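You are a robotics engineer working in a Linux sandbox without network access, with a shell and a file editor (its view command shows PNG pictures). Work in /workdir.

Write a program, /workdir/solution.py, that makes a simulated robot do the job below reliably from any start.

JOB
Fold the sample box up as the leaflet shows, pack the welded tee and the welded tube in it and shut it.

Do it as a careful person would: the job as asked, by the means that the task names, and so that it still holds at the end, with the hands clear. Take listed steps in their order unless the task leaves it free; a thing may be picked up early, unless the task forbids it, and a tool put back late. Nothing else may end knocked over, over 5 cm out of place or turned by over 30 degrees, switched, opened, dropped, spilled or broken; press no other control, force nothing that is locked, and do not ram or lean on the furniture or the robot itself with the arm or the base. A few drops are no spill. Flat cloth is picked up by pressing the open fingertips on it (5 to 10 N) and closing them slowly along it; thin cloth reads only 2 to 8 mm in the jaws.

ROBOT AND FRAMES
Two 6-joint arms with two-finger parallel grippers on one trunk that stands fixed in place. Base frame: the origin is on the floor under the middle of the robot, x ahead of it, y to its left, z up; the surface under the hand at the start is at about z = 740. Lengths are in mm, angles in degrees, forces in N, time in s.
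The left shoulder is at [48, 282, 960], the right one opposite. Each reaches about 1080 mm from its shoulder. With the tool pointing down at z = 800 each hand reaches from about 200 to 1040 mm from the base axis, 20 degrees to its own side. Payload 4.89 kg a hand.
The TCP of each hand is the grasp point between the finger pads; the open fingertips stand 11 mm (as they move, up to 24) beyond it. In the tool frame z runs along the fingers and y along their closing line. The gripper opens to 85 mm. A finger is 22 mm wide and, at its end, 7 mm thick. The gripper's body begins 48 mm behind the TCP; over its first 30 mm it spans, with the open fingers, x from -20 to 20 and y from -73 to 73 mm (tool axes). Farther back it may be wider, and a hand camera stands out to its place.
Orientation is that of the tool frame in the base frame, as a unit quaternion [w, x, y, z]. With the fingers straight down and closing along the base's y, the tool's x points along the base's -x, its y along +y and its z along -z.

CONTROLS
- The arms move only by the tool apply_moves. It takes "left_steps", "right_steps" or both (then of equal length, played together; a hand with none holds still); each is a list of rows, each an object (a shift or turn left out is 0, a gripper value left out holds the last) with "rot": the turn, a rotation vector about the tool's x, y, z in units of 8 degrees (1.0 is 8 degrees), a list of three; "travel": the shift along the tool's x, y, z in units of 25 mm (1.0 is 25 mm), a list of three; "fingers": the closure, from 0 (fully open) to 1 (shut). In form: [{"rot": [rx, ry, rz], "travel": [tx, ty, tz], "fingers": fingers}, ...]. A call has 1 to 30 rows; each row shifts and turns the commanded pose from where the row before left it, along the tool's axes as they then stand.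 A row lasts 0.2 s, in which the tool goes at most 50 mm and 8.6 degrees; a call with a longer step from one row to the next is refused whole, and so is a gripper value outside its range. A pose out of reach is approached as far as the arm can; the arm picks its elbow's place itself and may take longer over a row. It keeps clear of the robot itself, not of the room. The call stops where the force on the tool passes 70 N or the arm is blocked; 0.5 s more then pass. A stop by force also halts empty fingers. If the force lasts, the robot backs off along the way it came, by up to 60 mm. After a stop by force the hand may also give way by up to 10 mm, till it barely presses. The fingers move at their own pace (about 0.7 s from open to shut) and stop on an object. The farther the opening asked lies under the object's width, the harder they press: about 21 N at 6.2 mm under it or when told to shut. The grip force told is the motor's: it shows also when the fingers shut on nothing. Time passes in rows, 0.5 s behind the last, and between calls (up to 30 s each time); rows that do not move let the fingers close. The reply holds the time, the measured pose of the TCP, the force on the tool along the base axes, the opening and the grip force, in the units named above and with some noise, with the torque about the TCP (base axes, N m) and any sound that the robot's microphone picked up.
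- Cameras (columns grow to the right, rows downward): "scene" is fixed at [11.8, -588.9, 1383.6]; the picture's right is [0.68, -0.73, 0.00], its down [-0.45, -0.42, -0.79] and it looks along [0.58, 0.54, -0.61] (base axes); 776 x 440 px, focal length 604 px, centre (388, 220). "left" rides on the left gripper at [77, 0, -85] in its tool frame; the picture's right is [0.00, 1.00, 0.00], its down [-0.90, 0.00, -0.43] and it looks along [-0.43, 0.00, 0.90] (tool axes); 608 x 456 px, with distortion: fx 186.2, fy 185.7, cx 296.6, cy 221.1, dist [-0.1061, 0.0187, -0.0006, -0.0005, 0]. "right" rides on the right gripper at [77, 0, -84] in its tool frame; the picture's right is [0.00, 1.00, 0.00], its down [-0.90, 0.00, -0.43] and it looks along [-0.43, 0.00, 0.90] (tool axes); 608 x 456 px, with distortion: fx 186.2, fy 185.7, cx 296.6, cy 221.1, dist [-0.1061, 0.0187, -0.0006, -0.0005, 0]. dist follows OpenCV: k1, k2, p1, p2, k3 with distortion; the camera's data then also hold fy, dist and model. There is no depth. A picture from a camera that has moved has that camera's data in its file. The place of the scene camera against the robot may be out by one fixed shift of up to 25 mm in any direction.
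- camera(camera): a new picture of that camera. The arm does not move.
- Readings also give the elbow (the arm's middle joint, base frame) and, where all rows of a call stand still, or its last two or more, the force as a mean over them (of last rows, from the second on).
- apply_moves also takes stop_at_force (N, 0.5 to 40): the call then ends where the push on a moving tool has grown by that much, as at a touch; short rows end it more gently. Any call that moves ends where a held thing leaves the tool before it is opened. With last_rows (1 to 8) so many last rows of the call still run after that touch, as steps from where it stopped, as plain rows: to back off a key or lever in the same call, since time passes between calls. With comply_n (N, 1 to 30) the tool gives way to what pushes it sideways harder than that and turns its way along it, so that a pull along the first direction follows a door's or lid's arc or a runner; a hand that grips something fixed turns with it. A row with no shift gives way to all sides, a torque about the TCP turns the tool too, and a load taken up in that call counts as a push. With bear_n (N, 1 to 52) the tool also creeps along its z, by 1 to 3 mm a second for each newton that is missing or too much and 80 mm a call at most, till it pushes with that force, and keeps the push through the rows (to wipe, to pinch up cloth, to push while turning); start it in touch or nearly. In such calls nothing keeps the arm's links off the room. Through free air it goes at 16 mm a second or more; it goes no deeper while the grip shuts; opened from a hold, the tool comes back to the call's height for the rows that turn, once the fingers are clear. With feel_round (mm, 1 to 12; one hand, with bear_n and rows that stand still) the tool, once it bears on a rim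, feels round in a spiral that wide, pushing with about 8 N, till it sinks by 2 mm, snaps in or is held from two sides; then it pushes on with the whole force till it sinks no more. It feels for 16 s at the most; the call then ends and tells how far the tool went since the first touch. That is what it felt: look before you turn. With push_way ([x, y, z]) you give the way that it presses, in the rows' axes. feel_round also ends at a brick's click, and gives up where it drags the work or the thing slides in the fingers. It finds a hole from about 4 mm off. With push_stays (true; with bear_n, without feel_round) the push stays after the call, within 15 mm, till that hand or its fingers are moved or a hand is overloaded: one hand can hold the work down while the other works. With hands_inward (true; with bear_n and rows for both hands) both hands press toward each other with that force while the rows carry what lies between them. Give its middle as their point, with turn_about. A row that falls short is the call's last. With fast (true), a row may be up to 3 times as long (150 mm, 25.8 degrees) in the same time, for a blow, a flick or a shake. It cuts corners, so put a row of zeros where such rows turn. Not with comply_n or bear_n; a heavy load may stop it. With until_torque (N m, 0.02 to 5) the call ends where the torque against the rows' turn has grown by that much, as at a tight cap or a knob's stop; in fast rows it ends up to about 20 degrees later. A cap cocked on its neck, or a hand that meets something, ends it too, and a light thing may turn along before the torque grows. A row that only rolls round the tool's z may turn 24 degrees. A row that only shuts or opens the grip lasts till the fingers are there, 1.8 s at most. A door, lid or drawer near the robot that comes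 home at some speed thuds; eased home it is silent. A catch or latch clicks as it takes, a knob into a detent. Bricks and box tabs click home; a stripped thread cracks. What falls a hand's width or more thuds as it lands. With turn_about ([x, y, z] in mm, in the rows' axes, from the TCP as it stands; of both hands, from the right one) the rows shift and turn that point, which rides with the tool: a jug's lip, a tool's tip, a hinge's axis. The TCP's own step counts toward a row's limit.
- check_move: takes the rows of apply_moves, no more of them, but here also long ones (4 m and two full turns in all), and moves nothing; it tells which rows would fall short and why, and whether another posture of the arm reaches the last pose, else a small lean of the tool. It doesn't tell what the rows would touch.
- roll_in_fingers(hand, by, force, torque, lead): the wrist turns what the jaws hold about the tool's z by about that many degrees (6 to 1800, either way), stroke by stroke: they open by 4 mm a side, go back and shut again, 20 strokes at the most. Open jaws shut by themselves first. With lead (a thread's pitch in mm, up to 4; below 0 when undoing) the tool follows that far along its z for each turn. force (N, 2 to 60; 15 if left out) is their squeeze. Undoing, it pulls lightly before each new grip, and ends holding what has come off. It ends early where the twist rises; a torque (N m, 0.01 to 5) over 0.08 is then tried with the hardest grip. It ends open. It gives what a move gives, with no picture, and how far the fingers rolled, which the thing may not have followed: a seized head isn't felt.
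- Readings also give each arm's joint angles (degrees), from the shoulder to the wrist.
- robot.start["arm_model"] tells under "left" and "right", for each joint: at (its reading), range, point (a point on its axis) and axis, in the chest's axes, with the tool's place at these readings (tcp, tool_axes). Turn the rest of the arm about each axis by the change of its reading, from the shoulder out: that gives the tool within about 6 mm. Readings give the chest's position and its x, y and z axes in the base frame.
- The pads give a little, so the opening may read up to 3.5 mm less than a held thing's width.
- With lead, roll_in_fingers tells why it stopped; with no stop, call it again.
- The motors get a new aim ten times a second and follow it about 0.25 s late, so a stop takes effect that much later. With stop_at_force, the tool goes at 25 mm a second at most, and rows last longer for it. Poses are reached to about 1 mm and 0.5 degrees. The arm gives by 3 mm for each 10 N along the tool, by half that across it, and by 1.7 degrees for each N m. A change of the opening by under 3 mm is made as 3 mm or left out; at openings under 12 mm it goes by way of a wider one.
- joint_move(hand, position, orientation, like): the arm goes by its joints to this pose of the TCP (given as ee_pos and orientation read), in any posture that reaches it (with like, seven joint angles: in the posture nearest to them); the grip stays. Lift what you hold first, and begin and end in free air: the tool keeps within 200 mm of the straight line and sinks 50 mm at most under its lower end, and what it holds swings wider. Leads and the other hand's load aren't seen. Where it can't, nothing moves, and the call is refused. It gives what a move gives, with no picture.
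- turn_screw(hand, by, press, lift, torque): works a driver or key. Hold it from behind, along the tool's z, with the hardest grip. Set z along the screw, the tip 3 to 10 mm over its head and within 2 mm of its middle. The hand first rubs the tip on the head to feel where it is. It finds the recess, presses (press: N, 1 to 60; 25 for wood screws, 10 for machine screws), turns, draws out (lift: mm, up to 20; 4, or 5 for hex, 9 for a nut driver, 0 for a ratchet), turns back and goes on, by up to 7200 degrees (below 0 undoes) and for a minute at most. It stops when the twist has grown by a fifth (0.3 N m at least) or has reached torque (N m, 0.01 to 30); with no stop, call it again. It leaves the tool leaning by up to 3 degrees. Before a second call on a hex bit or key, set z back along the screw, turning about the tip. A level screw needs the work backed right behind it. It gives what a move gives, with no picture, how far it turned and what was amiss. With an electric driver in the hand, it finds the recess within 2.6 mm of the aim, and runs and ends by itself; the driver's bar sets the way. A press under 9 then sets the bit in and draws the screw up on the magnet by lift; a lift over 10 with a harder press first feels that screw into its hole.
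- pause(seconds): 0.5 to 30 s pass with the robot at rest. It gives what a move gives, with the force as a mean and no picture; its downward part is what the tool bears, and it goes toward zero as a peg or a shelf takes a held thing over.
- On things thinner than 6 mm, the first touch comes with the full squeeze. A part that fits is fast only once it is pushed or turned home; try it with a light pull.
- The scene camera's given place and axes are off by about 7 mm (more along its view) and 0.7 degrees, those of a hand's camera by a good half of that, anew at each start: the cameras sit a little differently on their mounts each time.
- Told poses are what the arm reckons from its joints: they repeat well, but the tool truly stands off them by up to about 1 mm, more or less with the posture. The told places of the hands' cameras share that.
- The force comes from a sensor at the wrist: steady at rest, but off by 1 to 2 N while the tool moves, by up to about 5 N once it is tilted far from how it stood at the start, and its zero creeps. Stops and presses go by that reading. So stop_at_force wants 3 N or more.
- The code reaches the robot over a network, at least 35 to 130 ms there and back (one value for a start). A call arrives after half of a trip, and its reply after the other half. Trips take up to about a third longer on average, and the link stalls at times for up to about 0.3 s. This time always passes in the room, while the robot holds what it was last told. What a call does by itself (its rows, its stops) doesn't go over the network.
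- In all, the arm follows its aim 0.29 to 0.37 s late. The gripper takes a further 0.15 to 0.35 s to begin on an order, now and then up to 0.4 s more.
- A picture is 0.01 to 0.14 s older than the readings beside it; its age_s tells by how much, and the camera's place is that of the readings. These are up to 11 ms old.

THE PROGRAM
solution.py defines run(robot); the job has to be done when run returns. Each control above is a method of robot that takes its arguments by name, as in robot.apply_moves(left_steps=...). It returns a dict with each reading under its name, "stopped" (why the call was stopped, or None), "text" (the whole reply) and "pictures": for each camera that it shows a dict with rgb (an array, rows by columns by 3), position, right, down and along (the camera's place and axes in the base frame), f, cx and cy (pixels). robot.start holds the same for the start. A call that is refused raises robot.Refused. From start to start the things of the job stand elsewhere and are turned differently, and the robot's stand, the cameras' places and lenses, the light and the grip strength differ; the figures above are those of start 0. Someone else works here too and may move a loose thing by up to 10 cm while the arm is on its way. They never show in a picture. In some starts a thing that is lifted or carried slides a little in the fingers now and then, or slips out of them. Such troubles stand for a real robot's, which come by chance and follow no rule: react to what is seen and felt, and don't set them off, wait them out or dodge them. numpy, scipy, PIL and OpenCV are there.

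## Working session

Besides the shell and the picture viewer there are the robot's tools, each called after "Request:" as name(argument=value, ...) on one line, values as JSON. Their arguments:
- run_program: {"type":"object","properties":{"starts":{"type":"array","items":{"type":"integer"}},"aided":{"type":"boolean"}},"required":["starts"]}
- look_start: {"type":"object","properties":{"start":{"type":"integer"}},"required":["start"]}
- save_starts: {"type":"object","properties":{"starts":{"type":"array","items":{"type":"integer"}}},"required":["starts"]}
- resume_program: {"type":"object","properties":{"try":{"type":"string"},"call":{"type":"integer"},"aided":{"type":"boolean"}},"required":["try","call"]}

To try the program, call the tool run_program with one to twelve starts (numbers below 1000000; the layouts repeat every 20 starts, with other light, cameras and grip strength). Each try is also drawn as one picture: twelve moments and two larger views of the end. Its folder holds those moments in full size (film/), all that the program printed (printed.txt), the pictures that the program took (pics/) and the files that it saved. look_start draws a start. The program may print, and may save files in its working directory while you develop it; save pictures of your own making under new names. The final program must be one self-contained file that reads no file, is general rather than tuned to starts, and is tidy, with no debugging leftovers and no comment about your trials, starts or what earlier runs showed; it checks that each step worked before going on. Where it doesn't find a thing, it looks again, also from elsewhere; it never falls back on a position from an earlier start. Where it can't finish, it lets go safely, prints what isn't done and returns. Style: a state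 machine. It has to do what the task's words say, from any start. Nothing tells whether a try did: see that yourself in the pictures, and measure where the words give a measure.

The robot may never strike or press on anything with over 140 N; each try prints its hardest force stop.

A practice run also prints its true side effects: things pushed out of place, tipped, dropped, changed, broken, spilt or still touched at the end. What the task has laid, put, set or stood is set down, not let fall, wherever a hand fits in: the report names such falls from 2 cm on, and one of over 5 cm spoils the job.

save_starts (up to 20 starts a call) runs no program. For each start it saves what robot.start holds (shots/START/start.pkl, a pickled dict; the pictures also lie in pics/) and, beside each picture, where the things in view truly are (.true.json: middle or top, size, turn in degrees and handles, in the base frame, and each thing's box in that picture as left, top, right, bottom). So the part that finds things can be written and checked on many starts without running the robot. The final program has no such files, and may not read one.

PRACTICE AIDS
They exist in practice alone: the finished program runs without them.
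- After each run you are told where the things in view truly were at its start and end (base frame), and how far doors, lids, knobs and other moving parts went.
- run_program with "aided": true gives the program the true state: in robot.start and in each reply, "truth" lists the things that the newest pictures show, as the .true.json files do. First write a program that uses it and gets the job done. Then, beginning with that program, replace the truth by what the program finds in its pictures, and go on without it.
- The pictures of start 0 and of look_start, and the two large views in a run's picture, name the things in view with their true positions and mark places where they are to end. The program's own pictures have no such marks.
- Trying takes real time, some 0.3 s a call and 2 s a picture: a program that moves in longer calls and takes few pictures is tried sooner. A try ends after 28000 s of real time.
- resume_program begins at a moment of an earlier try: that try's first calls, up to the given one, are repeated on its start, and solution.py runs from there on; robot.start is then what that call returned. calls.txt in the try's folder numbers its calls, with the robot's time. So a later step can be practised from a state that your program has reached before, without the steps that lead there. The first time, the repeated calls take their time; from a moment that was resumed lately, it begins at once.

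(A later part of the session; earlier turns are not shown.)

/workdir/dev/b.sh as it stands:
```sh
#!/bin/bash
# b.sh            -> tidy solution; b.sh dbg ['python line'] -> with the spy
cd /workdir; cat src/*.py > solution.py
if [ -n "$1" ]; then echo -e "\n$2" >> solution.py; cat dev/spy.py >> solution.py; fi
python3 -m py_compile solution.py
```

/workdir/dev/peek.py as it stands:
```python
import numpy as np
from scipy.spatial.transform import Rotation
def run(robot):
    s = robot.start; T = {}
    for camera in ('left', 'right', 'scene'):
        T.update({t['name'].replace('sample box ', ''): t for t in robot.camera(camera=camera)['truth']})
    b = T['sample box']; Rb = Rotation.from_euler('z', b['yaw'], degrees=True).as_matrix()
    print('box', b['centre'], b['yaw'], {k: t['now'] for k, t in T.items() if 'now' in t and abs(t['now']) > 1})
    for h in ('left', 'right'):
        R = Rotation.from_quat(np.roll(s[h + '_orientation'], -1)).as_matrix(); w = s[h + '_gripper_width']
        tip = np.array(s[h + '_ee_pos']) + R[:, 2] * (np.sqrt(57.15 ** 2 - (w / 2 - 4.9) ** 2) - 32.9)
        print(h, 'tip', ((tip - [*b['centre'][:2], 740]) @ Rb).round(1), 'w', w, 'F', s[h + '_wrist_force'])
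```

```bash
cd /workdir; cat src/a_base.py src/e_hand.py; cat src/c_blank.py
```

```text
"""Folds the sample box up as its leaflet shows, packs the welded tee and the welded tube, and shuts it.

One hand works from the front wall's end of the blank and the other from the lid's end; as a rule one of them pins the
box down while the other bends a crease. A model of the blank, fitted to the hand cameras' pictures after each fold,
tells where the box is and how far its creases stand.
"""
import collections
import copy
import functools
import itertools

import cv2
import numpy as np
from scipy.spatial.transform import Rotation
from scipy.stats import siegelslopes

TABLE = 740.0   # the height of the table's top
CARD = 3.0      # the card's thickness
WALL = 52.0     # the height of the folded box's front wall
INSET = 162.0   # how far from the table's edge the box is folded: a finger fits on either side of the flat blank
NEAR, FAR = 305.0, 860.0   # how near to and how far from its first axis an arm reaches straight down to the table
ACROSS = 370.0  # how far the front end's hand may go toward the lid's end without meeting the other hand
X, Y, UP = np.eye(3)


class Trouble(Exception):
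    """A step did not work."""


def sind(a):
    return np.sin(np.radians(a))


def cosd(a):
    return np.cos(np.radians(a))


def unit(v):
    return np.asarray(v, float) / np.linalg.norm(v)


def rotation(vector):
    """The matrix of a rotation vector in degrees."""
    return cv2.Rodrigues(np.radians(np.array(vector, float)))[0]


def rotvec(R):
    return np.degrees(Rotation.from_matrix(R).as_rotvec())


def ray(a):
    """The direction that rises by an angle from y toward z."""
    return np.array([0, cosd(a), sind(a)])


def finger_reach(width):
    """How far the fingertips stand beyond the TCP at this opening."""
    return np.sqrt(57.15 ** 2 - (width / 2 - 4.9) ** 2) - 32.9


def tool_pose(tips, pointing=-UP, camera=-X, width=0, edge=0):
    z = unit(pointing)
    x = unit(camera - z * np.dot(camera, z))
    return tips - z * finger_reach(width) - x * edge, np.column_stack([x, np.cross(z, x), z])


# ---------------------------------------------------------------------------------------------- the arms

class Hand:
    """One arm. It keeps the pose that it was last told to take, since rows are steps from there."""

    def __init__(self, robot, name):
        self.robot, self.name = robot, name
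        self.side = 1 if name == 'left' else -1
        self.foot = np.array([60, 420 * self.side, TABLE])
        self.reading = robot.start
        self.mount = np.zeros(6)
        self.carrying = False
        self.clicks = 0   # how many clicks were heard while this hand worked
        self.p, self.R = self.measured()

    def note(self, reading):
        self.reading = reading
        self.clicks += sum(line.count('click') for line in reading['text'].splitlines() if line.startswith('heard'))

    def read(self, what):
        return np.array(self.reading[f'{self.name}_{what}'], float)

    def measured(self):
        return self.read('ee_pos'), Rotation.from_quat(np.roll(self.read('orientation'), -1)).as_matrix()

    def opening(self):
        return float(self.read('gripper_width'))

    def tips(self):
        p, R = self.measured()
        return p + R[:, 2] * finger_reach(self.opening())

    def shifted(self, shift):
        return self.p + shift, self.R

    def drawn_back(self, distance):
        return self.shifted(-distance * self.R[:, 2])

    def distance(self, point):
        """How far a point of the table is from the arm's first axis."""
        return np.linalg.norm(point - self.foot)

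    def downward(self, point):
        """How to point the fingers to get down to the table: with a slight lean where the elbow would fold too far."""
        return -UP + unit(self.foot - point) * np.clip((NEAR - self.distance(point)) / 250, 0, 0.27)

    def view(self):
        return View(self.robot.camera(camera=self.name)['pictures'][self.name], self.mount)

    def pause(self, seconds):
        self.note(self.robot.pause(seconds=seconds))

    def path(self, poses, step):
        path = [(self.p, self.R)]
        for p, R in poses:
            start, axes = path[-1]
            turn = rotvec(axes.T @ R)
            count = int(max(1, np.ceil(np.linalg.norm(p - start) / step), np.ceil(np.linalg.norm(turn) / 7)))
            path += [(start + (p - start) * t, axes @ rotation(turn * t)) for t in np.arange(1, count + 1) / count]
        return path[1:]

    def play(self, path, width=None, **options):
        """Runs along a path, a row to each pose; tells why it was stopped, if it was."""
        while path:
            count = -(-len(path) // -(-len(path) // 30))
            rows = []
            for p, R in path[:count]:
                rows.append({'travel': (self.R.T @ (p - self.p) / 25).tolist(), 'rot': (rotvec(self.R.T @ R) / 8).tolist()})
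                self.p, self.R = p, R
            if width is not None:
                rows[0]['fingers'] = float(1 - width / 85)
            self.note(self.robot.apply_moves(**{f'{self.name}_steps': rows}, **options))
            stopped = self.reading['stopped']
            if stopped:
                self.p, self.R = self.measured()
                if self.carrying or 'held thing' not in stopped:
                    return stopped
                # Card that was only pressed between the fingers has been left behind on purpose: go on from here.
                gaps = [np.linalg.norm(p - self.p) + np.linalg.norm(rotvec(self.R.T @ R)) for p, R in path[:count]]
                count = int(np.argmin(gaps))
                path = self.path(path[count:count + 1], 25) + path[count + 1:]
            else:
                path = path[count:]
        return None

    def move(self, *poses, step=8.0, width=None, rest=0, **options):
        """Goes through the poses; it may bend card on the way."""
        path = self.path(poses or [(self.p, self.R)], step)
        stopped = self.play(path + path[-1:] * rest, width, **options)
        if stopped:
            raise Trouble(f'the {self.name} hand was stopped ({stopped})')

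    def grip(self, width):
        self.move(width=width, rest=4)
        return self.opening()

    def fly(self, *poses, step=35.0, width=None):
        """Goes through free air, and makes up for what the arm is off at the end."""
        for _ in range(3):
            self.move(*poses, step=step, width=width)
            p, R = self.measured()
            if np.linalg.norm(p - self.p) < 1.5 and np.linalg.norm(rotvec(R.T @ self.R)) < 0.7:
                return
            self.p, self.R = p, R
            poses, width = poses[-1:], None
        raise Trouble(f'the {self.name} hand does not get to its place')

    def hop(self, pose):
        """Goes to a pose with the fingers open: up first, then across, then down."""
        p, R = pose
        top = max(p[2], self.p[2])
        if np.linalg.norm(p - self.p) > 3:
            self.fly(self.shifted(UP * (top - self.p[2])), (np.array([*p[:2], top]), R), pose, width=85)

    def touch(self, pose, force=5.0, step=3.0):
        """Goes toward a pose until it meets something; tells whether it did."""
        stopped = self.play(self.path([pose], step), stop_at_force=force)
        if stopped and 'held thing' in stopped:
            raise Trouble('the part slipped out of the fingers')
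        return bool(stopped)

    def slip_in(self, pose):
        """Brings the open fingers round something, and gives up if they run into it."""
        if self.touch(pose, force=10, step=5):
            raise Trouble(f'the {self.name} fingers ran into something')

    def bear(self, force, way, *poses, step=8.0):
        """Pushes along a way of the base frame with a force, through the poses and after them."""
        self.move(*poses, step=step, rest=0 if poses else 3, bear_n=force, push_stays=True, push_way=(self.R.T @ way).tolist())
        self.p = self.measured()[0]

    def retreat(self):
        """Sets down what it carries, lets go, and draws back and up, from wherever it is."""
        self.pause(0.5)
        self.p, self.R = self.measured()
        if self.carrying and self.opening() > 1.2:
            self.play(self.path([self.shifted(UP * (TABLE + 2 - self.tips()[2]))], 3), stop_at_force=4)
        self.carrying = False
        if self.opening() < 45:
            self.grip(self.opening() + 14)
        if self.tips()[2] < TABLE + 250:
            self.move(self.drawn_back(50))
            self.p = self.measured()[0]
            self.fly(self.shifted(UP * np.clip(TABLE + 170 - self.tips()[2], 10, 120)))


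# ---------------------------------------------------------------------------------------------- the box

class Panel:
    """One flat piece of the blank, in the flat blank's frame: x across, y toward the lid, 0 amid the floor."""

    def __init__(self, parent, hinge, outward, corners):
        self.parent = parent
        self.hinge = np.array([*hinge, CARD / 2])
        self.axis = np.cross([*outward, 0], UP)
        corners = np.array(corners, float)
        ends = np.roll(corners, -1, axis=0)
        sense = np.sign(np.sum(corners[:, 0] * ends[:, 1] - corners[:, 1] * ends[:, 0]))
        outline, points, normals = [], [], []
        for a, b in zip(corners, ends):
            length = np.linalg.norm(b - a)
            outline += list(np.linspace(a, b, int(length / 25) + 1, endpoint=False))
            along = np.linspace(a, b, 2 * int(length / 6) + 1)[1::2]
            points += list(along)
            normals += [sense * np.array([b[1] - a[1], a[0] - b[0], 0]) / length] * len(along)
        self.outline, self.points = (np.column_stack([p, np.full(len(p), CARD / 2)]) for p in (outline, points))
        self.normals = np.array(normals)


def lay_out_blank():
    def both(half):
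        return half + [(-x, y) for x, y in reversed(half)]

    panels = {
        'floor': Panel(None, (0, 0), (0, 0), both([(91.5, -81.5), (91.5, 81.5)])),
        'front': Panel('floor', (0, -81.5), (0, -1), both([(92.5, -81.5), (92.5, -130.6)])),
        'top': Panel('front', (0, -130.6), (0, -1), both([(88.5, -130.6), (88.3, -137.3)])),
        'inner': Panel('top', (0, -137.3), (0, -1), both([(88.3, -137.3), (85.2, -183.8), (67, -183.8), (66, -186.7),
                                                          (34, -186.7), (33, -183.8)])),
        'back': Panel('floor', (0, 81.5), (0, 1), both([(91.5, 81.5), (91.5, 130.7)])),
        'lid': Panel('back', (0, 130.7), (0, 1), both([(87, 130.7), (87, 283.8)])),
        'flap': Panel('lid', (0, 283.8), (0, 1), both([(81.5, 283.8), (70.5, 323.6)])),
    }
    for s, mark in ((1, '+'), (-1, '-')):
        def mirrored(corners):
            return [(s * x, y) for x, y in corners]

        side = 'side' + mark
        panels[side] = Panel('floor', (s * 91.5, 0), (s, 0), mirrored([(91.5, -78.3), (140, -78.3), (140, 78.3), (91.5, 78.3)]))
        panels['front ear' + mark] = Panel(side, (0, -78.3), (0, -1), mirrored(
            [(94.5, -78.3), (138, -78.3), (138, -117.5), (127.5, -137.3), (94.5, -137.3)]))
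        panels['back ear' + mark] = Panel(side, (0, 78.3), (0, 1), mirrored(
            [(94.5, 78.3), (138, 78.3), (138, 115), (127.5, 134.3), (94.5, 134.3)]))
        panels['wing' + mark] = Panel('lid', (s * 87, 0), (s, 0), mirrored(
            [(87, 137), (95, 138.7), (102, 143.7), (109.5, 151.3), (114.5, 158.4), (127.2, 180.6), (127.2, 260.5), (87, 276.5)]))
    return panels


PANELS = lay_out_blank()
POSE = ('x', 'y', 'yaw')


class Box:
    """Where the box is and how far each crease is folded, in degrees from flat.

    Its frame has x away from the robot and y toward the lid, so it is a mirror image when the lid is to the right.
    """

    def __init__(self, x, y, yaw, lid_side):
        self.lid_side = lid_side
        self.state = dict.fromkeys(PANELS, 0.0) | {'x': x, 'y': y, 'yaw': yaw}

    def way(self, vector):
        return self.axes() @ vector

    def axes(self):
        return rotation(UP * self.state['yaw']) * [1, self.lid_side, 1]

    def at(self, point):
        return self.way(point) + [self.state['x'], self.state['y'], TABLE]

    def local(self, points):
        return (points - self.at([0, 0, 0])) @ self.axes()

    def pose(self, point, pointing=-UP, camera=-X, width=0, edge=0):
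        """The TCP's pose with the fingertips at a point: their middle, or a place `edge` mm toward the camera."""
        return tool_pose(self.at(point), self.way(pointing), self.way(camera), width, edge)

    def jaws(self, point, lean, width=0, aside=0):
        """The same with the wrist leaning to the front, for a place `aside` mm toward the finger on the lid's side."""
        return self.pose(point - aside * ray(lean), ray(lean - 90), width=width)

    def covers(self, point):
        """Whether a point of the table is on the card, or near it."""
        x, y, _ = self.local(point)
        return abs(x) < 170 and -220 < y < 360

    def frames(self):
        """Each panel's rotation and shift, from the flat blank's frame to the base frame."""
        frames = {'floor': (self.axes(), self.at([0, 0, 0]))}
        for name, panel in PANELS.items():
            if panel.parent:
                R, t = frames[panel.parent]
                turned = R @ rotation(panel.axis * self.state[name])
                frames[name] = turned, t + (R - turned) @ panel.hinge
        return frames

    def outlines(self):
        return [PANELS[name].outline @ R.T + t for name, (R, t) in self.frames().items()]

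    def height(self, name):
        """How far a panel stands up from the table."""
        R, t = self.frames()[name]
        return np.max(PANELS[name].outline @ R[2] + t[2]) - TABLE

    def lid_angles(self):
        return self.state['back'], self.state['lid'], self.state['flap']

    def edges(self):
        """Points along all panels' edges, their outward normals and their panels' normals."""
        rows = [(PANELS[name].points @ R.T + t, PANELS[name].normals @ R.T, np.tile(R[:, 2], (len(PANELS[name].points), 1)))
                for name, (R, t) in self.frames().items()]
        return [np.vstack(column) for column in zip(*rows)]

    def overlap(self, views):
        """A score of how well the box covers card, and not table, in the views."""
        rim = np.ones((5, 5), np.uint8)
        votes = [cv2.erode(view.card.astype(np.uint8), rim) - 0.2 * view.other - view.table for view in views]

        def score():
            outlines = self.outlines()
            return sum(view.total(vote, view.cover(outlines)) for view, vote in zip(views, votes))
        return score

    def search(self, views):
        """Finds the pose roughly, from up to a hand's breadth off."""
        return climb(self.overlap(views), self.state, {'x': 24, 'y': 24, 'yaw': 8}, 3)

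    def scan(self, views, crease):
        """Sets a crease to the angle that suits the views best, near its present one if they do not tell."""
        score, present = self.overlap(views), self.state[crease]

        def rate(angle):
            self.state[crease] = angle
            return score() - 2 * abs(angle - present)
        self.state[crease] = float(max([present, *range(-48 if 'ear' in crease else 0, 112, 3)], key=rate))

    def silhouette(self, view):
        """The edge points on the box's outline in a view: their numbers, faces, pixels and outward normals."""
        points, normals, faces = self.edges()
        middle = view.project(points)
        along = view.project(points + np.cross(normals, faces)) - middle
        out = along[:, ::-1] * [1, -1] / (np.linalg.norm(along, axis=1, keepdims=True) + 1e-9)
        cover = view.cover(self.outlines())
        covered = view.sample(cover, middle[:, None] + np.array([-3, 3, -5, 5])[:, None] * out[:, None], 1)
        lead = covered[:, ::2].sum(1) - covered[:, 1::2].sum(1)
        lead = np.where(lead == 0, np.sum((view.project(points + normals) - middle) * out, 1), lead)
        out *= np.sign(lead)[:, None]
        free = np.where(lead > 0, covered[:, 1::2].sum(1), covered[:, ::2].sum(1)) < 0.2
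        face = np.sign(np.sum((view.project(points + faces) - middle) * out, 1)) * CARD / 2
        kept = np.flatnonzero(free & (np.linalg.norm(along, axis=1) > 0.15))
        return kept, face[kept, None], view.project((points + faces * face[:, None])[kept]), out[kept]

    def refine(self, views, names, mount=None):
        """Fits these values of the state, and a camera's mount, to the card's outline; returns the share that matches."""
        values = np.array([self.state[name] for name in names] + ([] if mount is None else list(mount)), float)
        spread = np.array([15] * len(names) + ([] if mount is None else [5] * 3 + [0.6] * 3))
        expected = values.copy()
        expected[len(names):] = 0

        def offsets(values, matches):
            self.state.update(zip(names, values))
            if mount is not None:
                mount[:] = values[len(names):]
            points, _, faces = self.edges()
            return np.concatenate([np.sum((view.project(points[kept] + faces[kept] * face) - seen) * out, 1)
                                   for view, kept, face, seen, out in matches])

        for reach in (8, 5, 3, 2, 2):
            matches, judged = [], 0
            for view in views:
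                kept, face, pixels, out = self.silhouette(view)
                if len(kept):
                    shift = view.rim(pixels, out, reach)
                    hit = np.isfinite(shift)
                    matches.append((view, kept[hit], face[hit], (pixels + shift[:, None] * out)[hit], out[hit]))
                    near = view.sample(view.card | view.table, pixels[:, None] + np.array([[-3], [3]]) * out[:, None])
                    judged += np.sum(hit | (near.min(1) > 0.5))
            if sum(len(match[1]) for match in matches) < 20:
                return 0.0
            errors = offsets(values, matches)
            slopes = np.column_stack([(offsets(values + step, matches) - errors) / 0.01 for step in 0.01 * np.eye(len(values))])
            change = np.zeros(len(values))
            for _ in range(4):
                weights = 1 / (1 + ((errors + slopes @ change) / (reach / 4)) ** 2)
                change = np.linalg.solve((slopes.T * weights) @ slopes + np.diag(1 / spread ** 2),
                                         (expected - values) / spread ** 2 - (slopes.T * weights) @ errors)
            values = values + change
            errors = offsets(values, matches)
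        return np.sum(abs(errors) < 1.2) / judged

    def measure(self, views, creases):
        """Fits the box to new views, as it is expected to be and from further off; tells whether it matches them."""
        expected, score, fits = dict(self.state), self.overlap(views), []
        for effort in range(3):
            self.state = dict(expected)
            if effort == 2:
                self.search(views)
            for crease in list(creases) * effort:
                self.scan(views, crease)
            if self.refine(views, POSE + creases) > 0.6:
                fits.append((score() - 60 * effort, self.state))
        self.state = max(fits, key=lambda fit: fit[0])[1] if fits else expected
        return bool(fits)


def find_blank(views):
    """The flat blank, roughly, wherever it lies and whichever way; None if the views do not show it."""
    chart = TableMap(views)
    patches = chart.patches(chart.card & ~chart.table, 20)
    if not patches or len(patches[0]) * chart.CELL ** 2 < 30000:
        return None
    middle = patches[0].mean(0)
    guesses = []
    for yaw, lid_side in itertools.product(range(-75, 90, 15), (1, -1)):
        box = Box(0, 0, yaw, lid_side)
        box.state['x'], box.state['y'], _ = middle - box.way([0, 50, 0])
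        guesses.append(box)
    guesses.sort(key=lambda box: -box.overlap(views)())
    return max((next(box for box in guesses if box.lid_side == side) for side in (1, -1)), key=lambda box: box.search(views))
```

```bash
cd /workdir; ls runs/071_start504; sed -n 195,255p runs/071_start504/calls.txt | cut -c1-220; cat dev/spy.py
```

```text
calls.txt
film
film.png
pics
printed.txt
solution.py
195 459.3 s apply_moves
196 463.4 s apply_moves
197 464.6 s apply_moves
198 468.7 s apply_moves
199 469.6 s apply_moves
200 469.6 s camera
201 473.6 s apply_moves
202 475.2 s apply_moves
203 479.5 s apply_moves
204 485.0 s apply_moves
205 489.1 s apply_moves
206 490.5 s apply_moves
207 494.6 s apply_moves
208 494.6 s camera
209 497.8 s apply_moves
210 500.2 s apply_moves
211 501.7 s apply_moves
212 503.2 s apply_moves
213 508.2 s apply_moves
214 511.8 s pause
215 513.7 s apply_moves
216 515.0 s apply_moves
217 516.6 s apply_moves
218 516.7 s camera
219 519.6 s apply_moves
220 521.7 s apply_moves
221 523.6 s apply_moves
222 527.8 s apply_moves
223 532.1 s apply_moves
224 537.7 s pause
225 539.5 s apply_moves
226 541.6 s apply_moves
227 542.9 s apply_moves
228 544.7 s apply_moves
229 544.8 s camera
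230 546.9 s apply_moves
231 549.6 s apply_moves
232 555.8 s apply_moves
233 566.3 s pause
234 569.2 s apply_moves
235 572.1 s apply_moves
236 573.5 s apply_moves
237 577.6 s apply_moves
238 581.5 s apply_moves
239 583.8 s apply_moves
240 585.5 s apply_moves
241 587.5 s apply_moves
242 589.8 s apply_moves
243 592.3 s apply_moves
244 594.6 s apply_moves
245 597.5 s apply_moves
246 598.8 s apply_moves
247 600.1 s apply_moves
248 601.6 s apply_moves
249 612.1 s pause
250 613.8 s apply_moves
251 614.9 s apply_moves
252 615.8 s apply_moves
253 617.3 s apply_moves
254 618.7 s apply_moves
255 629.3 s pause


# ---------------------------------------------------------------- development aids
import sys, os, time, pickle, json, traceback
LOG = open('log.txt', 'w'); BRIEF = open('brief.txt', 'w')
def log(*a):
    print(*a, file=LOG); LOG.flush()
def brief(*a):
    log(*a); print(*a, file=BRIEF); BRIEF.flush()
MINE = {'left side': 'side-', 'right side': 'side+', 'front wall': 'front', 'back wall': 'back', 'wall top': 'top', 'inner wall': 'inner', 'lid': 'lid', 'lid flap': 'flap',
        'left lid wing': 'wing-', 'right lid wing': 'wing+', 'left front ear': 'front ear-', 'right front ear': 'front ear+', 'left back ear': 'back ear-', 'right back ear': 'back ear+'}
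def short(n): return n.replace('front ear', 'fe').replace('back ear', 'be')
class D:
    n = int(os.environ.get('N0', 0)); T = {}; shown = {}; job = None; looks = []; t = 0; last = {}; qs = []
def wrap(a, period=360): return (a + period / 2) % period - period / 2
def fmt(v): return ' '.join('%.0f' % x for x in v)
def true_state():
    if 'sample box' not in D.T: return {}
    t = D.T['sample box']; flip = abs(t['yaw']) > 90
    s = {'x': t['centre'][0], 'y': t['centre'][1], 'yaw': wrap(t['yaw'], 180)}
    for n, m in MINE.items():
        if n in D.T: s[m.translate(str.maketrans('+-', '-+')) if flip else m] = D.T[n]['now']
    return s
def truth_line(r):
    T = {t['name'].replace('sample box ', ''): t for t in r.get('truth') or []}
    D.T.update(T); out = []
    for n, v in true_state().items():
        if n in PANELS and abs(v - D.shown.get(n, 0)) > 1.5: out.append('%s=%.0f' % (short(n), v)); D.shown[n] = v
    for n in ('sample box', 'welded tee', 'welded tube'):
        if n in T:
            t = T[n]; v = '%s@%d,%d,%d/%d/%d' % ({'sample box': ''}.get(n, n[7:]), *t['centre'], t['yaw'], t['tilt'])
            if D.shown.get(n) != v: out.append(v); D.shown[n] = v
    return ' '.join(out)
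class Spy:
    def __init__(self, robot):
        self._r = robot; self.start = robot.start; self.Refused = robot.Refused
        brief('start', truth_line(robot.start))
    def __getattr__(self, name):
        f = getattr(self._r, name)
        def call(**kw):
            r = f(**kw); D.n += 1; s = truth_line(r)
            if name == 'apply_moves':
                D.t = r['t']
                extra = [l[:70] for l in r['text'].split('\n') if not l.startswith(('left', 'right', 't:', 'chest', 'hardest', 'stops so'))]
                h = 'left' if 'left_steps' in kw else 'right'; o = 'left' if h == 'right' else 'right'
                p = np.array(r[h + '_ee_pos']); R = Rotation.from_quat(np.roll(r[h + '_orientation'], -1)).as_matrix()
                p = p + R @ [0, 0, finger_reach(r[h + '_gripper_width'])]
                F, G = np.array(r[h + '_wrist_force']), np.array(r[o + '_wrist_force'])
                if D.job and D.job.box:
                    b = D.job.box; p = b.local(p); F = F @ b.axes(); G = G @ b.axes()
                who = [x.name for x in traceback.extract_stack()[:-1] if x.filename == traceback.extract_stack()[-1].filename and x.name not in ('play', 'move', 'run', 'wrapped', 'tidy_run')][-2:]
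                odd = [e for e in extra if 'stop_at_force' not in kw and 'bear_n' not in kw and 'held' not in e or 'heard' in e or 'held' in e and 'release' not in who or 'reach' in e] or np.linalg.norm(F) > 55
                (brief if odd else log)('#%d %.0fs %s %s tip %s F %s w%.0f oF %s | %s %s' % (D.n, r['t'], '.'.join(who), h[0], fmt(p), fmt(F), r[h + '_gripper_width'], fmt(G), s, extra or ''))
            elif name == 'camera':
                for p in r['pictures'].values(): p['n'] = D.n; p['name'] = kw['camera']
                if s: log('#%d cam %s | %s' % (D.n, kw['camera'], s))
            else:
                log('#%d %s | %s' % (D.n, name, s))
            return r
        return call
def spy_on(cls, name, before=None, after=None):
    f = getattr(cls, name)
    def wrapped(self, *a, **k):
        c = before(self, *a) if before else None
        r = f(self, *a, **k)
        if after: after(self, r, c, *a)
        return r
    setattr(cls, name, wrapped)
def after_refine(box, q, c, *a): D.q = q; D.qs.append(q)
def after_measure(box, ok, before, views, creases, *a):
    T = true_state(); s = box.state
    D.looks.append(dict(pics=[(v.picture['n'], (v.picture['name'], list(v.picture['position']), v.picture['age_s']), v.mount.copy()) for v in views], before=before, after=dict(s), truth=T, creases=creases, ok=ok, side=box.lid_side, held=bool(D.job.holder)))
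    pickle.dump(D.looks, open('looks.pkl', 'wb'))
    err = ' '.join('%s%+.1f' % (k, s[k] - T[k]) for k in ('x', 'y', 'yaw') if T)
    ang = ' '.join('%s=%.0f%s' % (short(k), s[k], '(%.0f)' % T[k] if k in T else '') for k in PANELS
                   if k in creases or 'ear' not in k and abs(s[k] - T.get(k, s[k])) > 7)
    brief('#%d %.0fs look %s q%.2f%s %s,%s/%.1f %s %s' % (D.n, D.t, ''.join('F' if v.picture['name'] == D.job.front.name else 'B' for v in views), max(D.qs), '' if ok else ' FAIL', round(s['x']), round(s['y']), s['yaw'], err, ang))
def before_measure(box, *a):
    D.qs = []; return dict(box.state)
def after_part(job, p, c, hand, name, *a):
    p = job.parts[name]
    t = D.T.get('welded ' + name)
    brief('#%d part %s m%.2f L%d %s%s' % (D.n, name, p.match, p.level, fmt(p.state.values()), ' err ' + fmt([p.state['x'] - t['centre'][0], p.state['y'] - t['centre'][1], wrap(p.state['yaw'] - t['yaw'], 180)]) if t else ''))
def before_state(name):
    def f(job):
        D.job = job; brief('== %s #%d %.0fs' % (name, D.n, D.t))
        keep = {k: v for k, v in job.__dict__.items() if k in ('box', 'station', 'parts', 'unsure', 'fallen')}
        plain = lambda v: {k: plain(x) for k, x in v.items()} if isinstance(v, dict) else ('obj', type(v).__name__, v.__dict__) if hasattr(v, '__dict__') else v
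        pickle.dump(dict(state=name, keep=plain(keep), holder=job.holder and job.holder.name, hands={h.name: (h.p, h.R, h.mount) for h in (job.left, job.right)}), open('at_%d.pkl' % D.n, 'wb'))
        D.visits = getattr(D, 'visits', []) + [name]
        if name in globals().get('STOP', ()) or D.visits.count(name) > globals().get('LIMIT', 9): raise SystemExit
    return f
def restore(job, path):
    d = pickle.load(open(path, 'rb')); D.n = int(path.split('_')[-1][:-4])
    def back(v):
        if isinstance(v, dict): return {k: back(x) for k, x in v.items()}
        if isinstance(v, tuple) and v[0] == 'obj':
            o = globals()[v[1]].__new__(globals()[v[1]]); o.__dict__.update({'level': 0, 'toppled': False} if v[1] == 'Part' else {}); o.__dict__.update(v[2]); return o
        return v
    job.__dict__.update(back(d['keep']))
    for h in (job.left, job.right): h.p, h.R, h.mount = d['hands'][h.name]
    job.front, job.back = (job.left, job.right)[::-job.box.lid_side]; job.holder = d['holder'] and getattr(job, d['holder'])
    return d['state']
spy_on(Box, 'refine', None, after_refine)
spy_on(Part, 'fit', lambda p, *a: dict(p.state), lambda p, r, c, view, *a: a or brief('#%d pregrip m%.2f moved %s' % (D.n, p.match, fmt(np.subtract(list(p.state.values()), list(c.values()))))))
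spy_on(Box, 'measure', before_measure, after_measure)
spy_on(Job, 'find_part', None, after_part)
for _n in ('survey', 'clear', 'sides', 'back_ears', 'front_ears', 'front_wall', 'inner_wall', 'back_wall', 'wings', 'flap', 'pack', 'shut', 'check'):
    if hasattr(Job, _n): spy_on(Job, _n, before_state(_n))
spy_on(Job, 'survey', None, lambda job, *a: brief('station', fmt([job.station.state[k] for k in ('x', 'y')]), '%.1f' % job.station.state['yaw'], 'q%.2f' % D.q, job.left.mount.round(1), job.right.mount.round(1)))
_init = Trouble.__init__
def _noted(self, *a):
    _init(self, *a); brief('#%d TROUBLE %s' % (D.n, a[0]))
Trouble.__init__ = _noted
if globals().get('RESUME'):
    Job.survey = lambda job: restore(job, RESUME)
tidy_run = run
def run(robot):
    try:
        tidy_run(Spy(robot))
    except SystemExit:
        pass
    except Exception:
        brief(traceback.format_exc()[-500:] if not isinstance(sys.exc_info()[1], Trouble) else 'gave up')
    brief('end #%d %.0fs' % (D.n, D.t), ' '.join('%s=%.0f' % (short(k), v) for k, v in true_state().items()))
if globals().get('DROPS'):
    _carry = Job.carry
    def carry(job, hand, name, route):
        if not DROPS or DROPS[0][0] != name: return _carry(job, hand, name, route)
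        _, y, *dz = DROPS.pop(0)
        path = hand.path(route, 16); fine = hand.path(route, 2)
        k = next(i for i, (p, R) in enumerate(path) if job.box.local(p)[1] > y)
        last = next((p, R) for p, R in fine if job.box.local(p)[1] > y)
        hand.play(path[:k] + [last] + [(last[0] - UP * d, last[1]) for d in dz])
        job.parts[name].state.update(x=hand.p[0], y=hand.p[1])
        hand.carrying = False; w = hand.opening(); hand.grip(w + 10); hand.pause(1)
        hand.robot.camera(camera=hand.name)
        job.fallen.add(name)
        raise Trouble('DROPPED %s at %d' % (name, y))
    Job.carry = carry
def skip_once(name):
    f = globals()[name]
    def g(*a):
        globals()[name] = f; brief('SKIPPED', name)
    globals()[name] = g
for _n in globals().get('SKIP', ()): skip_once(_n)
if globals().get('NOSEAT'):
    _seat = seat_front
    def seat_front(hand, box):
        globals()['seat_front'] = _seat
        raise Trouble('NOSEAT clicks %d' % hand.clicks)
if globals().get('WEAK'):
    _bear = Hand.bear
    def bear(hand, force, way, *a, **k):
        if WEAK and traceback.extract_stack()[-2].name == 'seat_front':
            WEAK.pop(); return
        _bear(hand, force, way, *a, **k)
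    Hand.bear = bear
```

```bash
cd /workdir; cp dev/peek.py solution.py; cat runs/071_start504/printed.txt | head -20; python3 dev/seq.py 071_start504:208:260 2>&1 | tail -3; cat dev/seq.py; ls runs | tail -20
```

```text
Could not roll the inner wall over and lock it: the tabs did not both click into their slots.
Could not roll the inner wall over and lock it: the tabs did not both click into their slots.
Could not roll the inner wall over and lock it: the tabs did not both click into their slots.
Could not roll the inner wall over and lock it: the tabs did not both click into their slots.
Could not roll the inner wall over and lock it: the tabs did not both click into their slots.
Could not roll the inner wall over and lock it: the tabs did not both click into their slots.
Could not roll the inner wall over and lock it: the tabs did not both click into their slots.
Could not roll the inner wall over and lock it: the tabs did not both click into their slots.
Not done: roll the inner wall over and lock it; stand the back wall and the lid up; bend the lid's wings in; bend the lid's flap in; pack the tee and the tube; shut the lid.
import sys,glob,json,cv2,numpy as np
ims=[]
for spec in sys.argv[1:]:
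    run,a,b=spec.split(':')
    for f in sorted(glob.glob('/workdir/runs/%s/pics/*.png'%run)):
        n=int(f.split('/')[-1].split('_')[0])
        if int(a)<=n<=int(b) and 'scene' not in f:
            im=cv2.resize(cv2.imread(f)[:380],None,fx=0.55,fy=0.55,interpolation=cv2.INTER_AREA)
            p=json.load(open(f.replace('.png','.json')))['position']
            cv2.putText(im,'%s %s %d,%d,%d'%(run[-3:],f.split('/')[-1][:-4],*p),(3,14),0,0.45,(0,255,255),1); ims.append(im)
while len(ims)%5: ims.append(ims[0]*0)
cv2.imwrite('/workdir/tmp/m.png',np.vstack([np.hstack(ims[i:i+5]) for i in range(0,len(ims),5)]))
067_start412
067_start413
067_start414
067_start415
067_start416
068_start413
069_start401
070_start401
071_start413
071_start500
071_start502
071_start503
071_start504
071_start506
071_start509
071_start510
071_start517
071_start518
071_start519
072_start504
```

Request:
resume_program(try="071_start504", call=218, aided=true)

```text
start 504: the program ran to its end; ended at 517 s after 3 calls; force stops 0; side effects: lab box is still touched; picture: runs/073_start504/film.png
truly, at the start (base frame, mm): sample box middle [600.0, -7.0, 741.0], turned 16.0 degrees; welded tee middle [682.0, -359.0, 750.0], turned 163.0 degrees; sample box inside top [600.0, -5.0, 743.0], turned 16.0 degrees; welded tube middle [711.0, 364.0, 750.0], turned -1.0 degrees; sample box lid flap middle [516.0, 285.0, 741.0], turned to 0.0 degrees (shut 90.0, open 0.0); sample box right lid wing middle [644.0, 225.0, 741.0], turned to 0.0 degrees (shut 90.0, open 0.0); sample box lid middle [543.0, 193.0, 741.0], turned to 0.0 degrees (shut 90.0, open 0.0); sample box inner wall middle [645.0, -162.0, 741.0], turned to 0.0 degrees (shut 90.0, open 0.0); sample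 box wall top middle [637.0, -135.0, 741.0], turned to -0.0 degrees (shut 90.0, open 0.0); sample box left lid wing middle [440.0, 166.0, 741.0], turned to 0.0 degrees (shut 90.0, open 0.0); sample box front wall middle [630.0, -109.0, 741.0], turned to -0.0 degrees (shut 90.0, open 0.0); sample box right back ear middle [682.0, 127.0, 741.0], turned to 0.0 degrees (shut 90.0, open 0.0); sample box back wall middle [571.0, 96.0, 741.0], turned to -0.0 degrees (shut 90.0, open 0.0); sample box left front ear middle [518.0, -142.0, 741.0], turned to -0.0 degrees (shut 90.0, open 0.0); sample box right front ear middle [741.0, -78.0, 741.0], turned to -0.0 degrees (shut 90.0, open 0.0); sample box left back ear middle [460.0, 63.0, 741.0], turned to 0.0 degrees (shut 90.0, open 0.0)
truly, at the end (base frame, mm): sample box middle [570.0, -6.0, 741.0], turned 2.0 degrees; welded tee middle [682.0, -359.0, 750.0], turned 163.0 degrees; sample box inside top [570.0, -4.0, 743.0], turned 2.0 degrees; welded tube middle [473.0, -293.0, 750.0], turned 0.0 degrees; sample box back wall middle [566.0, 100.0, 741.0], turned to 0.2 degrees (shut 90.0, open 0.0); sample box right back ear middle [634.0, 78.0, 768.0], turned to 82.6 degrees (shut 90.0, open 0.0); sample box left back ear middle [502.0, 73.0, 767.0], turned to 82.5 degrees (shut 90.0, open 0.0); sample box right side middle [664.0, -2.0, 766.0], turned to 85.1 degrees (shut 90.0, open 0.0); sample box left side middle [478.0, -10.0, 766.0], turned to 86.8 degrees (shut 90.0, open 0.0); sample box right front ear middle [638.0, -85.0, 768.0], turned to 82.5 degrees (shut 90.0, open 0.0); sample box left front ear middle [510.0, -91.0, 768.0], turned to 81.9 degrees (shut 90.0, open 0.0); sample box front wall middle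 [575.0, -112.0, 741.0], turned to -0.0 degrees (shut 90.0, open 0.0); sample box wall top middle [576.0, -140.0, 742.0], turned to 4.7 degrees (shut 90.0, open 0.0); sample box inner wall middle [577.0, -164.0, 755.0], turned to 28.0 degrees (shut 90.0, open 0.0); sample box lid middle [562.0, 201.0, 742.0], turned to -0.2 degrees (shut 90.0, open 0.0); sample box right lid wing middle [668.0, 208.0, 742.0], turned to 0.1 degrees (shut 90.0, open 0.0)
truly, parts that move: sample box lid flap turns from 90 (shut) to 0 (open) degrees: 0 at the start, 0 to 0.2 on the way, 0.2 at the end; sample box right lid wing turns from 90 (shut) to 0 (open) degrees: 0 at the start, 0 to 0.2 on the way, 0.1 at the end; sample box lid turns from 90 (shut) to 0 (open) degrees: 0 at the start, -0.2 to 0 on the way, -0.2 at the end; sample box inner wall turns from 90 (shut) to 0 (open) degrees: 0 at the start, 0 to 61 on the way, 28 at the end; sample box wall top turns from 90 (shut) to 0 (open) degrees: -0 at the start, -0 to 17.3 on the way, 4.7 at the end; sample box left lid wing turns from 90 (shut) to 0 (open) degrees: 0 at the start, 0 to 0.3 on the way, 0.2 at the end; sample box front wall turns from 90 (shut) to 0 (open) degrees: -0 at the start, -0.3 to 0.4 on the way, -0 at the end; sample box right back ear turns from 90 (shut) to 0 (open) degrees: 0 at the start, -68.1 to 157.3 on the way, 82.6 at the end
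box [570.0, -6.0, 741.0] 2.0 {'right back ear': 82.6, 'left back ear': 82.5, 'right side': 85.1, 'left side': 86.8, 'right front ear': 82.5, 'left front ear': 81.9, 'wall top': 4.7, 'inner wall': 28.0}
left tip [ 0.4 15.8  8.7] w 71.2 F [-2.8, 1.6, 40.8]
right tip [  25.4 -150.5  170. ] w 84.7 F [-0.4, -0.4, 0.4]
```

Request:
resume_program(try="071_start504", call=229, aided=true)

```text
start 504: the program ran to its end; ended at 545 s after 3 calls; force stops 0; side effects: lab box is still touched; picture: runs/074_start504/film.png
truly, at the start (base frame, mm): sample box middle [600.0, -7.0, 741.0], turned 16.0 degrees; welded tee middle [682.0, -359.0, 750.0], turned 163.0 degrees; sample box inside top [600.0, -5.0, 743.0], turned 16.0 degrees; welded tube middle [711.0, 364.0, 750.0], turned -1.0 degrees; sample box lid flap middle [516.0, 285.0, 741.0], turned to 0.0 degrees (shut 90.0, open 0.0); sample box right lid wing middle [644.0, 225.0, 741.0], turned to 0.0 degrees (shut 90.0, open 0.0); sample box lid middle [543.0, 193.0, 741.0], turned to 0.0 degrees (shut 90.0, open 0.0); sample box inner wall middle [645.0, -162.0, 741.0], turned to 0.0 degrees (shut 90.0, open 0.0); sample box wall top middle [637.0, -135.0, 741.0], turned to -0.0 degrees (shut 90.0, open 0.0); sample box left lid wing middle [440.0, 166.0, 741.0], turned to 0.0 degrees (shut 90.0, open 0.0); sample box front wall middle [630.0, -109.0, 741.0], turned to -0.0 degrees (shut 90.0, open 0.0); sample box right back ear middle [682.0, 127.0, 741.0], turned to 0.0 degrees (shut 90.0, open 0.0); sample box back wall middle [571.0, 96.0, 741.0], turned to -0.0 degrees (shut 90.0, open 0.0); sample box left front ear middle [518.0, -142.0, 741.0], turned to -0.0 degrees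 (shut 90.0, open 0.0); sample box right front ear middle [741.0, -78.0, 741.0], turned to -0.0 degrees (shut 90.0, open 0.0); sample box left back ear middle [460.0, 63.0, 741.0], turned to 0.0 degrees (shut 90.0, open 0.0)
truly, at the end (base frame, mm): sample box middle [571.0, -6.0, 741.0], turned 2.0 degrees; welded tee middle [682.0, -359.0, 750.0], turned 163.0 degrees; sample box inside top [571.0, -4.0, 743.0], turned 2.0 degrees; welded tube middle [473.0, -293.0, 750.0], turned 0.0 degrees; sample box back wall middle [567.0, 100.0, 741.0], turned to 0.3 degrees (shut 90.0, open 0.0); sample box right back ear middle [634.0, 78.0, 768.0], turned to 82.6 degrees (shut 90.0, open 0.0); sample box left back ear middle [501.0, 73.0, 768.0], turned to 82.4 degrees (shut 90.0, open 0.0); sample box right side middle [664.0, -2.0, 766.0], turned to 85.0 degrees (shut 90.0, open 0.0); sample box left side middle [477.0, -10.0, 766.0], turned to 85.7 degrees (shut 90.0, open 0.0); sample box inner wall middle [576.0, -131.0, 808.0], turned to 16.1 degrees (shut 90.0, open 0.0); sample box front wall middle [574.0, -103.0, 760.0], turned to 50.1 degrees (shut 90.0, open 0.0); sample box left front ear middle [510.0, -90.0, 768.0], turned to 83.8 degrees (shut 90.0, open 0.0); sample box right front ear middle [639.0, -85.0, 768.0], turned to 83.1 degrees (shut 90.0, open 0.0); sample box wall top middle [575.0, -121.0, 782.0], turned to 4.9 degrees (shut 90.0, open 0.0); sample box lid middle [563.0, 201.0, 742.0], turned to -0.3 degrees (shut 90.0, open 0.0); sample box right lid wing middle [668.0, 208.0, 742.0], turned to 0.1 degrees (shut 90.0, open 0.0)
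truly, parts that move: sample box lid flap turns from 90 (shut) to 0 (open) degrees: 0 at the start, 0 to 0 on the way, 0 at the end; sample box right lid wing turns from 90 (shut) to 0 (open) degrees: 0 at the start, 0 to 0.1 on the way, 0.1 at the end; sample box lid turns from 90 (shut) to 0 (open) degrees: 0 at the start, -0.3 to 0 on the way, -0.3 at the end; sample box inner wall turns from 90 (shut) to 0 (open) degrees: 0 at the start, -0.1 to 37.8 on the way, 16.1 at the end; sample box wall top turns from 90 (shut) to 0 (open) degrees: -0 at the start, -0 to 7.7 on the way, 4.9 at the end; sample box left lid wing turns from 90 (shut) to 0 (open) degrees: 0 at the start, 0 to 0 on the way, 0 at the end; sample box front wall turns from 90 (shut) to 0 (open) degrees: -0 at the start, -0 to 90.4 on the way, 50.1 at the end; sample box right back ear turns from 90 (shut) to 0 (open) degrees: 0 at the start, 0 to 82.6 on the way, 82.6 at the end
box [571.0, -6.0, 741.0] 2.0 {'right back ear': 82.6, 'left back ear': 82.4, 'right side': 85.0, 'left side': 85.7, 'inner wall': 16.1, 'front wall': 50.1, 'left front ear': 83.8, 'right front ear': 83.1, 'wall top': 4.9}
left tip [-0.6 15.6  8.7] w 71.2 F [-3.2, 1.1, 41.2]
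right tip [  24.6 -150.2  169.8] w 85.1 F [0.0, -0.4, 0.1]
```

```bash
cd /workdir; grep -H -E "look F .*top=" runs/0[456]*_start*/brief.txt | sed -e 's/runs.//' -e 's/.brief.txt//' | awk '{printf "%s %s", $1, $2; for(i=4;i<=NF;i++) if ($i ~ /^(front|top|inner)=/) printf " %s", $i; print ""}' | awk '{k=substr($1,1,index($1,":")-1); $1="";$2=""; a[k]=a[k] " |" $0} END{for(k in a) print k, a[k]}' | sort | cut -c1-200
```

```text
047_start27  |  top=21(16) inner=2(6) |  front=49(49) top=16(17) inner=5(3) |  front=89(89) top=88(89) inner=92(90)
047_start51  |  top=20(17) inner=4(5) |  front=48(49) top=19(18) inner=3(3) |  front=89(89) top=98(87) inner=90(92)
047_start56  |  top=21(16) inner=3(7) |  front=47(48) top=19(17) inner=4(4) |  front=90(89) top=98(87) inner=90(92)
048_start27  |  top=20(16) inner=4(6) |  front=49(49) top=18(17) inner=3(3) |  front=90(89) top=88(89) inner=92(90)
048_start33  |  top=18(15) inner=5(5) |  front=49(49) top=16(16) inner=4(2) |  front=91(89) top=88(90) inner=92(89)
048_start61  |  top=18(13) inner=5(9) |  front=48(49) top=17(14) inner=3(5) |  front=92(89) top=88(89) inner=92(90)
048_start85  |  top=18(9) inner=13(22) |  front=49(50) top=16(9) inner=7(12) |  front=90(89) top=88(88) inner=92(91)
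049_start108  |  top=17(18) inner=4(0) |  front=49(49) top=17(19) inner=4(1) |  front=92(89) top=88(87) inner=92(92)
049_start112  |  top=19(15) inner=4(7) |  front=49(49) top=17(16) inner=5(4) |  front=91(89) top=88(88) inner=92(91)
049_start114  |  top=19(16) inner=4(6) |  front=49(49) top=16(17) inner=5(4) |  front=89(89) top=88(88) inner=92(91)
049_start115  |  top=16(11) inner=15(20) |  front=48(48) top=16(12) inner=9(12) |  front=90(89) top=88(88) inner=92(91)
049_start119  |  top=16(16) inner=3(0) |  front=48(48) top=17(17) inner=2(1) |  front=92(89) top=88(87) inner=92(93)
050_start103  |  top=18(17) inner=1(0) |  front=49(49) top=17(18) inner=3(1) |  front=90(89) top=87(90) inner=92(89)
050_start106  |  top=16(11) inner=13(18) |  front=49(49) top=15(12) inner=6(9) |  front=90(89) top=88(90) inner=92(89)
050_start109  |  top=18(15) inner=6(6) |  front=49(49) top=17(16) inner=4(3) |  front=90(89) top=88(94) inner=92(85)
050_start110  |  top=17(17) inner=2(0) |  front=49(49) top=18(18) inner=3(1) |  front=91(89) top=88(92) inner=92(87)
050_start117  |  top=20(15) inner=4(6) |  front=48(49) top=17(16) inner=3(3) |  front=90(89) top=88(89) inner=92(90)
050_start118  |  top=19(13) inner=4(9) |  front=49(50) top=16(14) inner=3(4) |  front=90(89) top=88(90) inner=92(89)
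051_start100  |  top=18(18) inner=4(0) |  front=49(49) top=19(19) inner=3(1) |  front=91(89) top=88(94) inner=92(86)
051_start102  |  top=18(14) inner=3(6) |  front=48(49) top=17(16) inner=3(3) |  front=89(89) top=88(90) inner=92(90)
051_start104  |  top=19(16) inner=5(6) |  front=49(49) top=19(17) inner=2(2) |  front=90(89) top=87(89) inner=92(91)
051_start118  |  top=19(16) inner=4(6) |  front=49(50) top=16(16) inner=5(3) |  front=91(89) top=87(93) inner=92(86)
051_start119  |  top=17(15) inner=5(5) |  front=48(48) top=18(16) inner=4(4) |  front=90(89) top=88(87) inner=92(92)
054_start205  |  top=3(0) inner=-0(0) |  top=3(0) inner=-0(0) |  top=4(0) inner=-2(0) |  top=19(16) inner=3(6) |  front=49(49) top=16(17) inner=4(2) |  front=92(89) top=88(90) inner=92(90)
054_start207  |  top=20(15) inner=3(7) |  front=48(48) top=17(17) inner=5(5) |  front=91(89) top=88(89) inner=92(90)
054_start212  |  top=19(16) inner=5(6) |  front=49(49) top=17(17) inner=2(2) |  front=87(89) top=88(85) inner=92(94)
054_start213  |  top=16(16) inner=2(0) |  front=47(48) top=18(18) inner=3(1) |  front=90(89) top=87(89) inner=92(90)
054_start214  |  top=20(15) inner=4(8) |  front=48(48) top=18(16) inner=5(5) |  front=90(89) top=88(88) inner=92(92)
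064_start300  |  top=19 inner=4 |  front=48 top=18 inner=2 |  front=91 top=88 inner=92
064_start302  |  top=18 inner=6 |  front=49 top=17 inner=4 |  front=91 top=87 inner=92
064_start303  |  top=18 inner=6 |  front=49 top=17 inner=4 |  front=89 top=87 inner=92
064_start304  |  top=20 inner=3 |  front=48 top=16 inner=4 |  front=91 top=88 inner=92
064_start306  |  top=18 inner=5 |  front=49 top=17 inner=4 |  front=91 top=87 inner=92
064_start309  |  top=19 inner=7 |  front=48 top=18 inner=4 |  front=88 top=88 inner=92
064_start310  |  top=17 inner=18 |  front=49 top=15 inner=9 |  front=92 top=88 inner=92
064_start317  |  top=18 inner=6 |  front=48 top=18 inner=4 |  front=92 top=88 inner=92
064_start318  |  top=19 inner=6 |  front=49 top=18 inner=3 |  front=92 top=89 inner=92
064_start319  |  top=18 inner=4 |  front=48 top=18 inner=4 |  front=93 top=88 inner=92
065_start310  |  front=90(89) top=88(86) inner=92(94)
066_start310  |  front=107(90) top=42(75) inner=13(104) |  front=92(90) top=41(75) inner=33(104) |  front=91(89) top=88(86) inner=92(93)
```

```bash
cd /workdir; dev/b.sh dbg "LIMIT=1; STOP=('back_wall',)"
```

```text
(no output)
```

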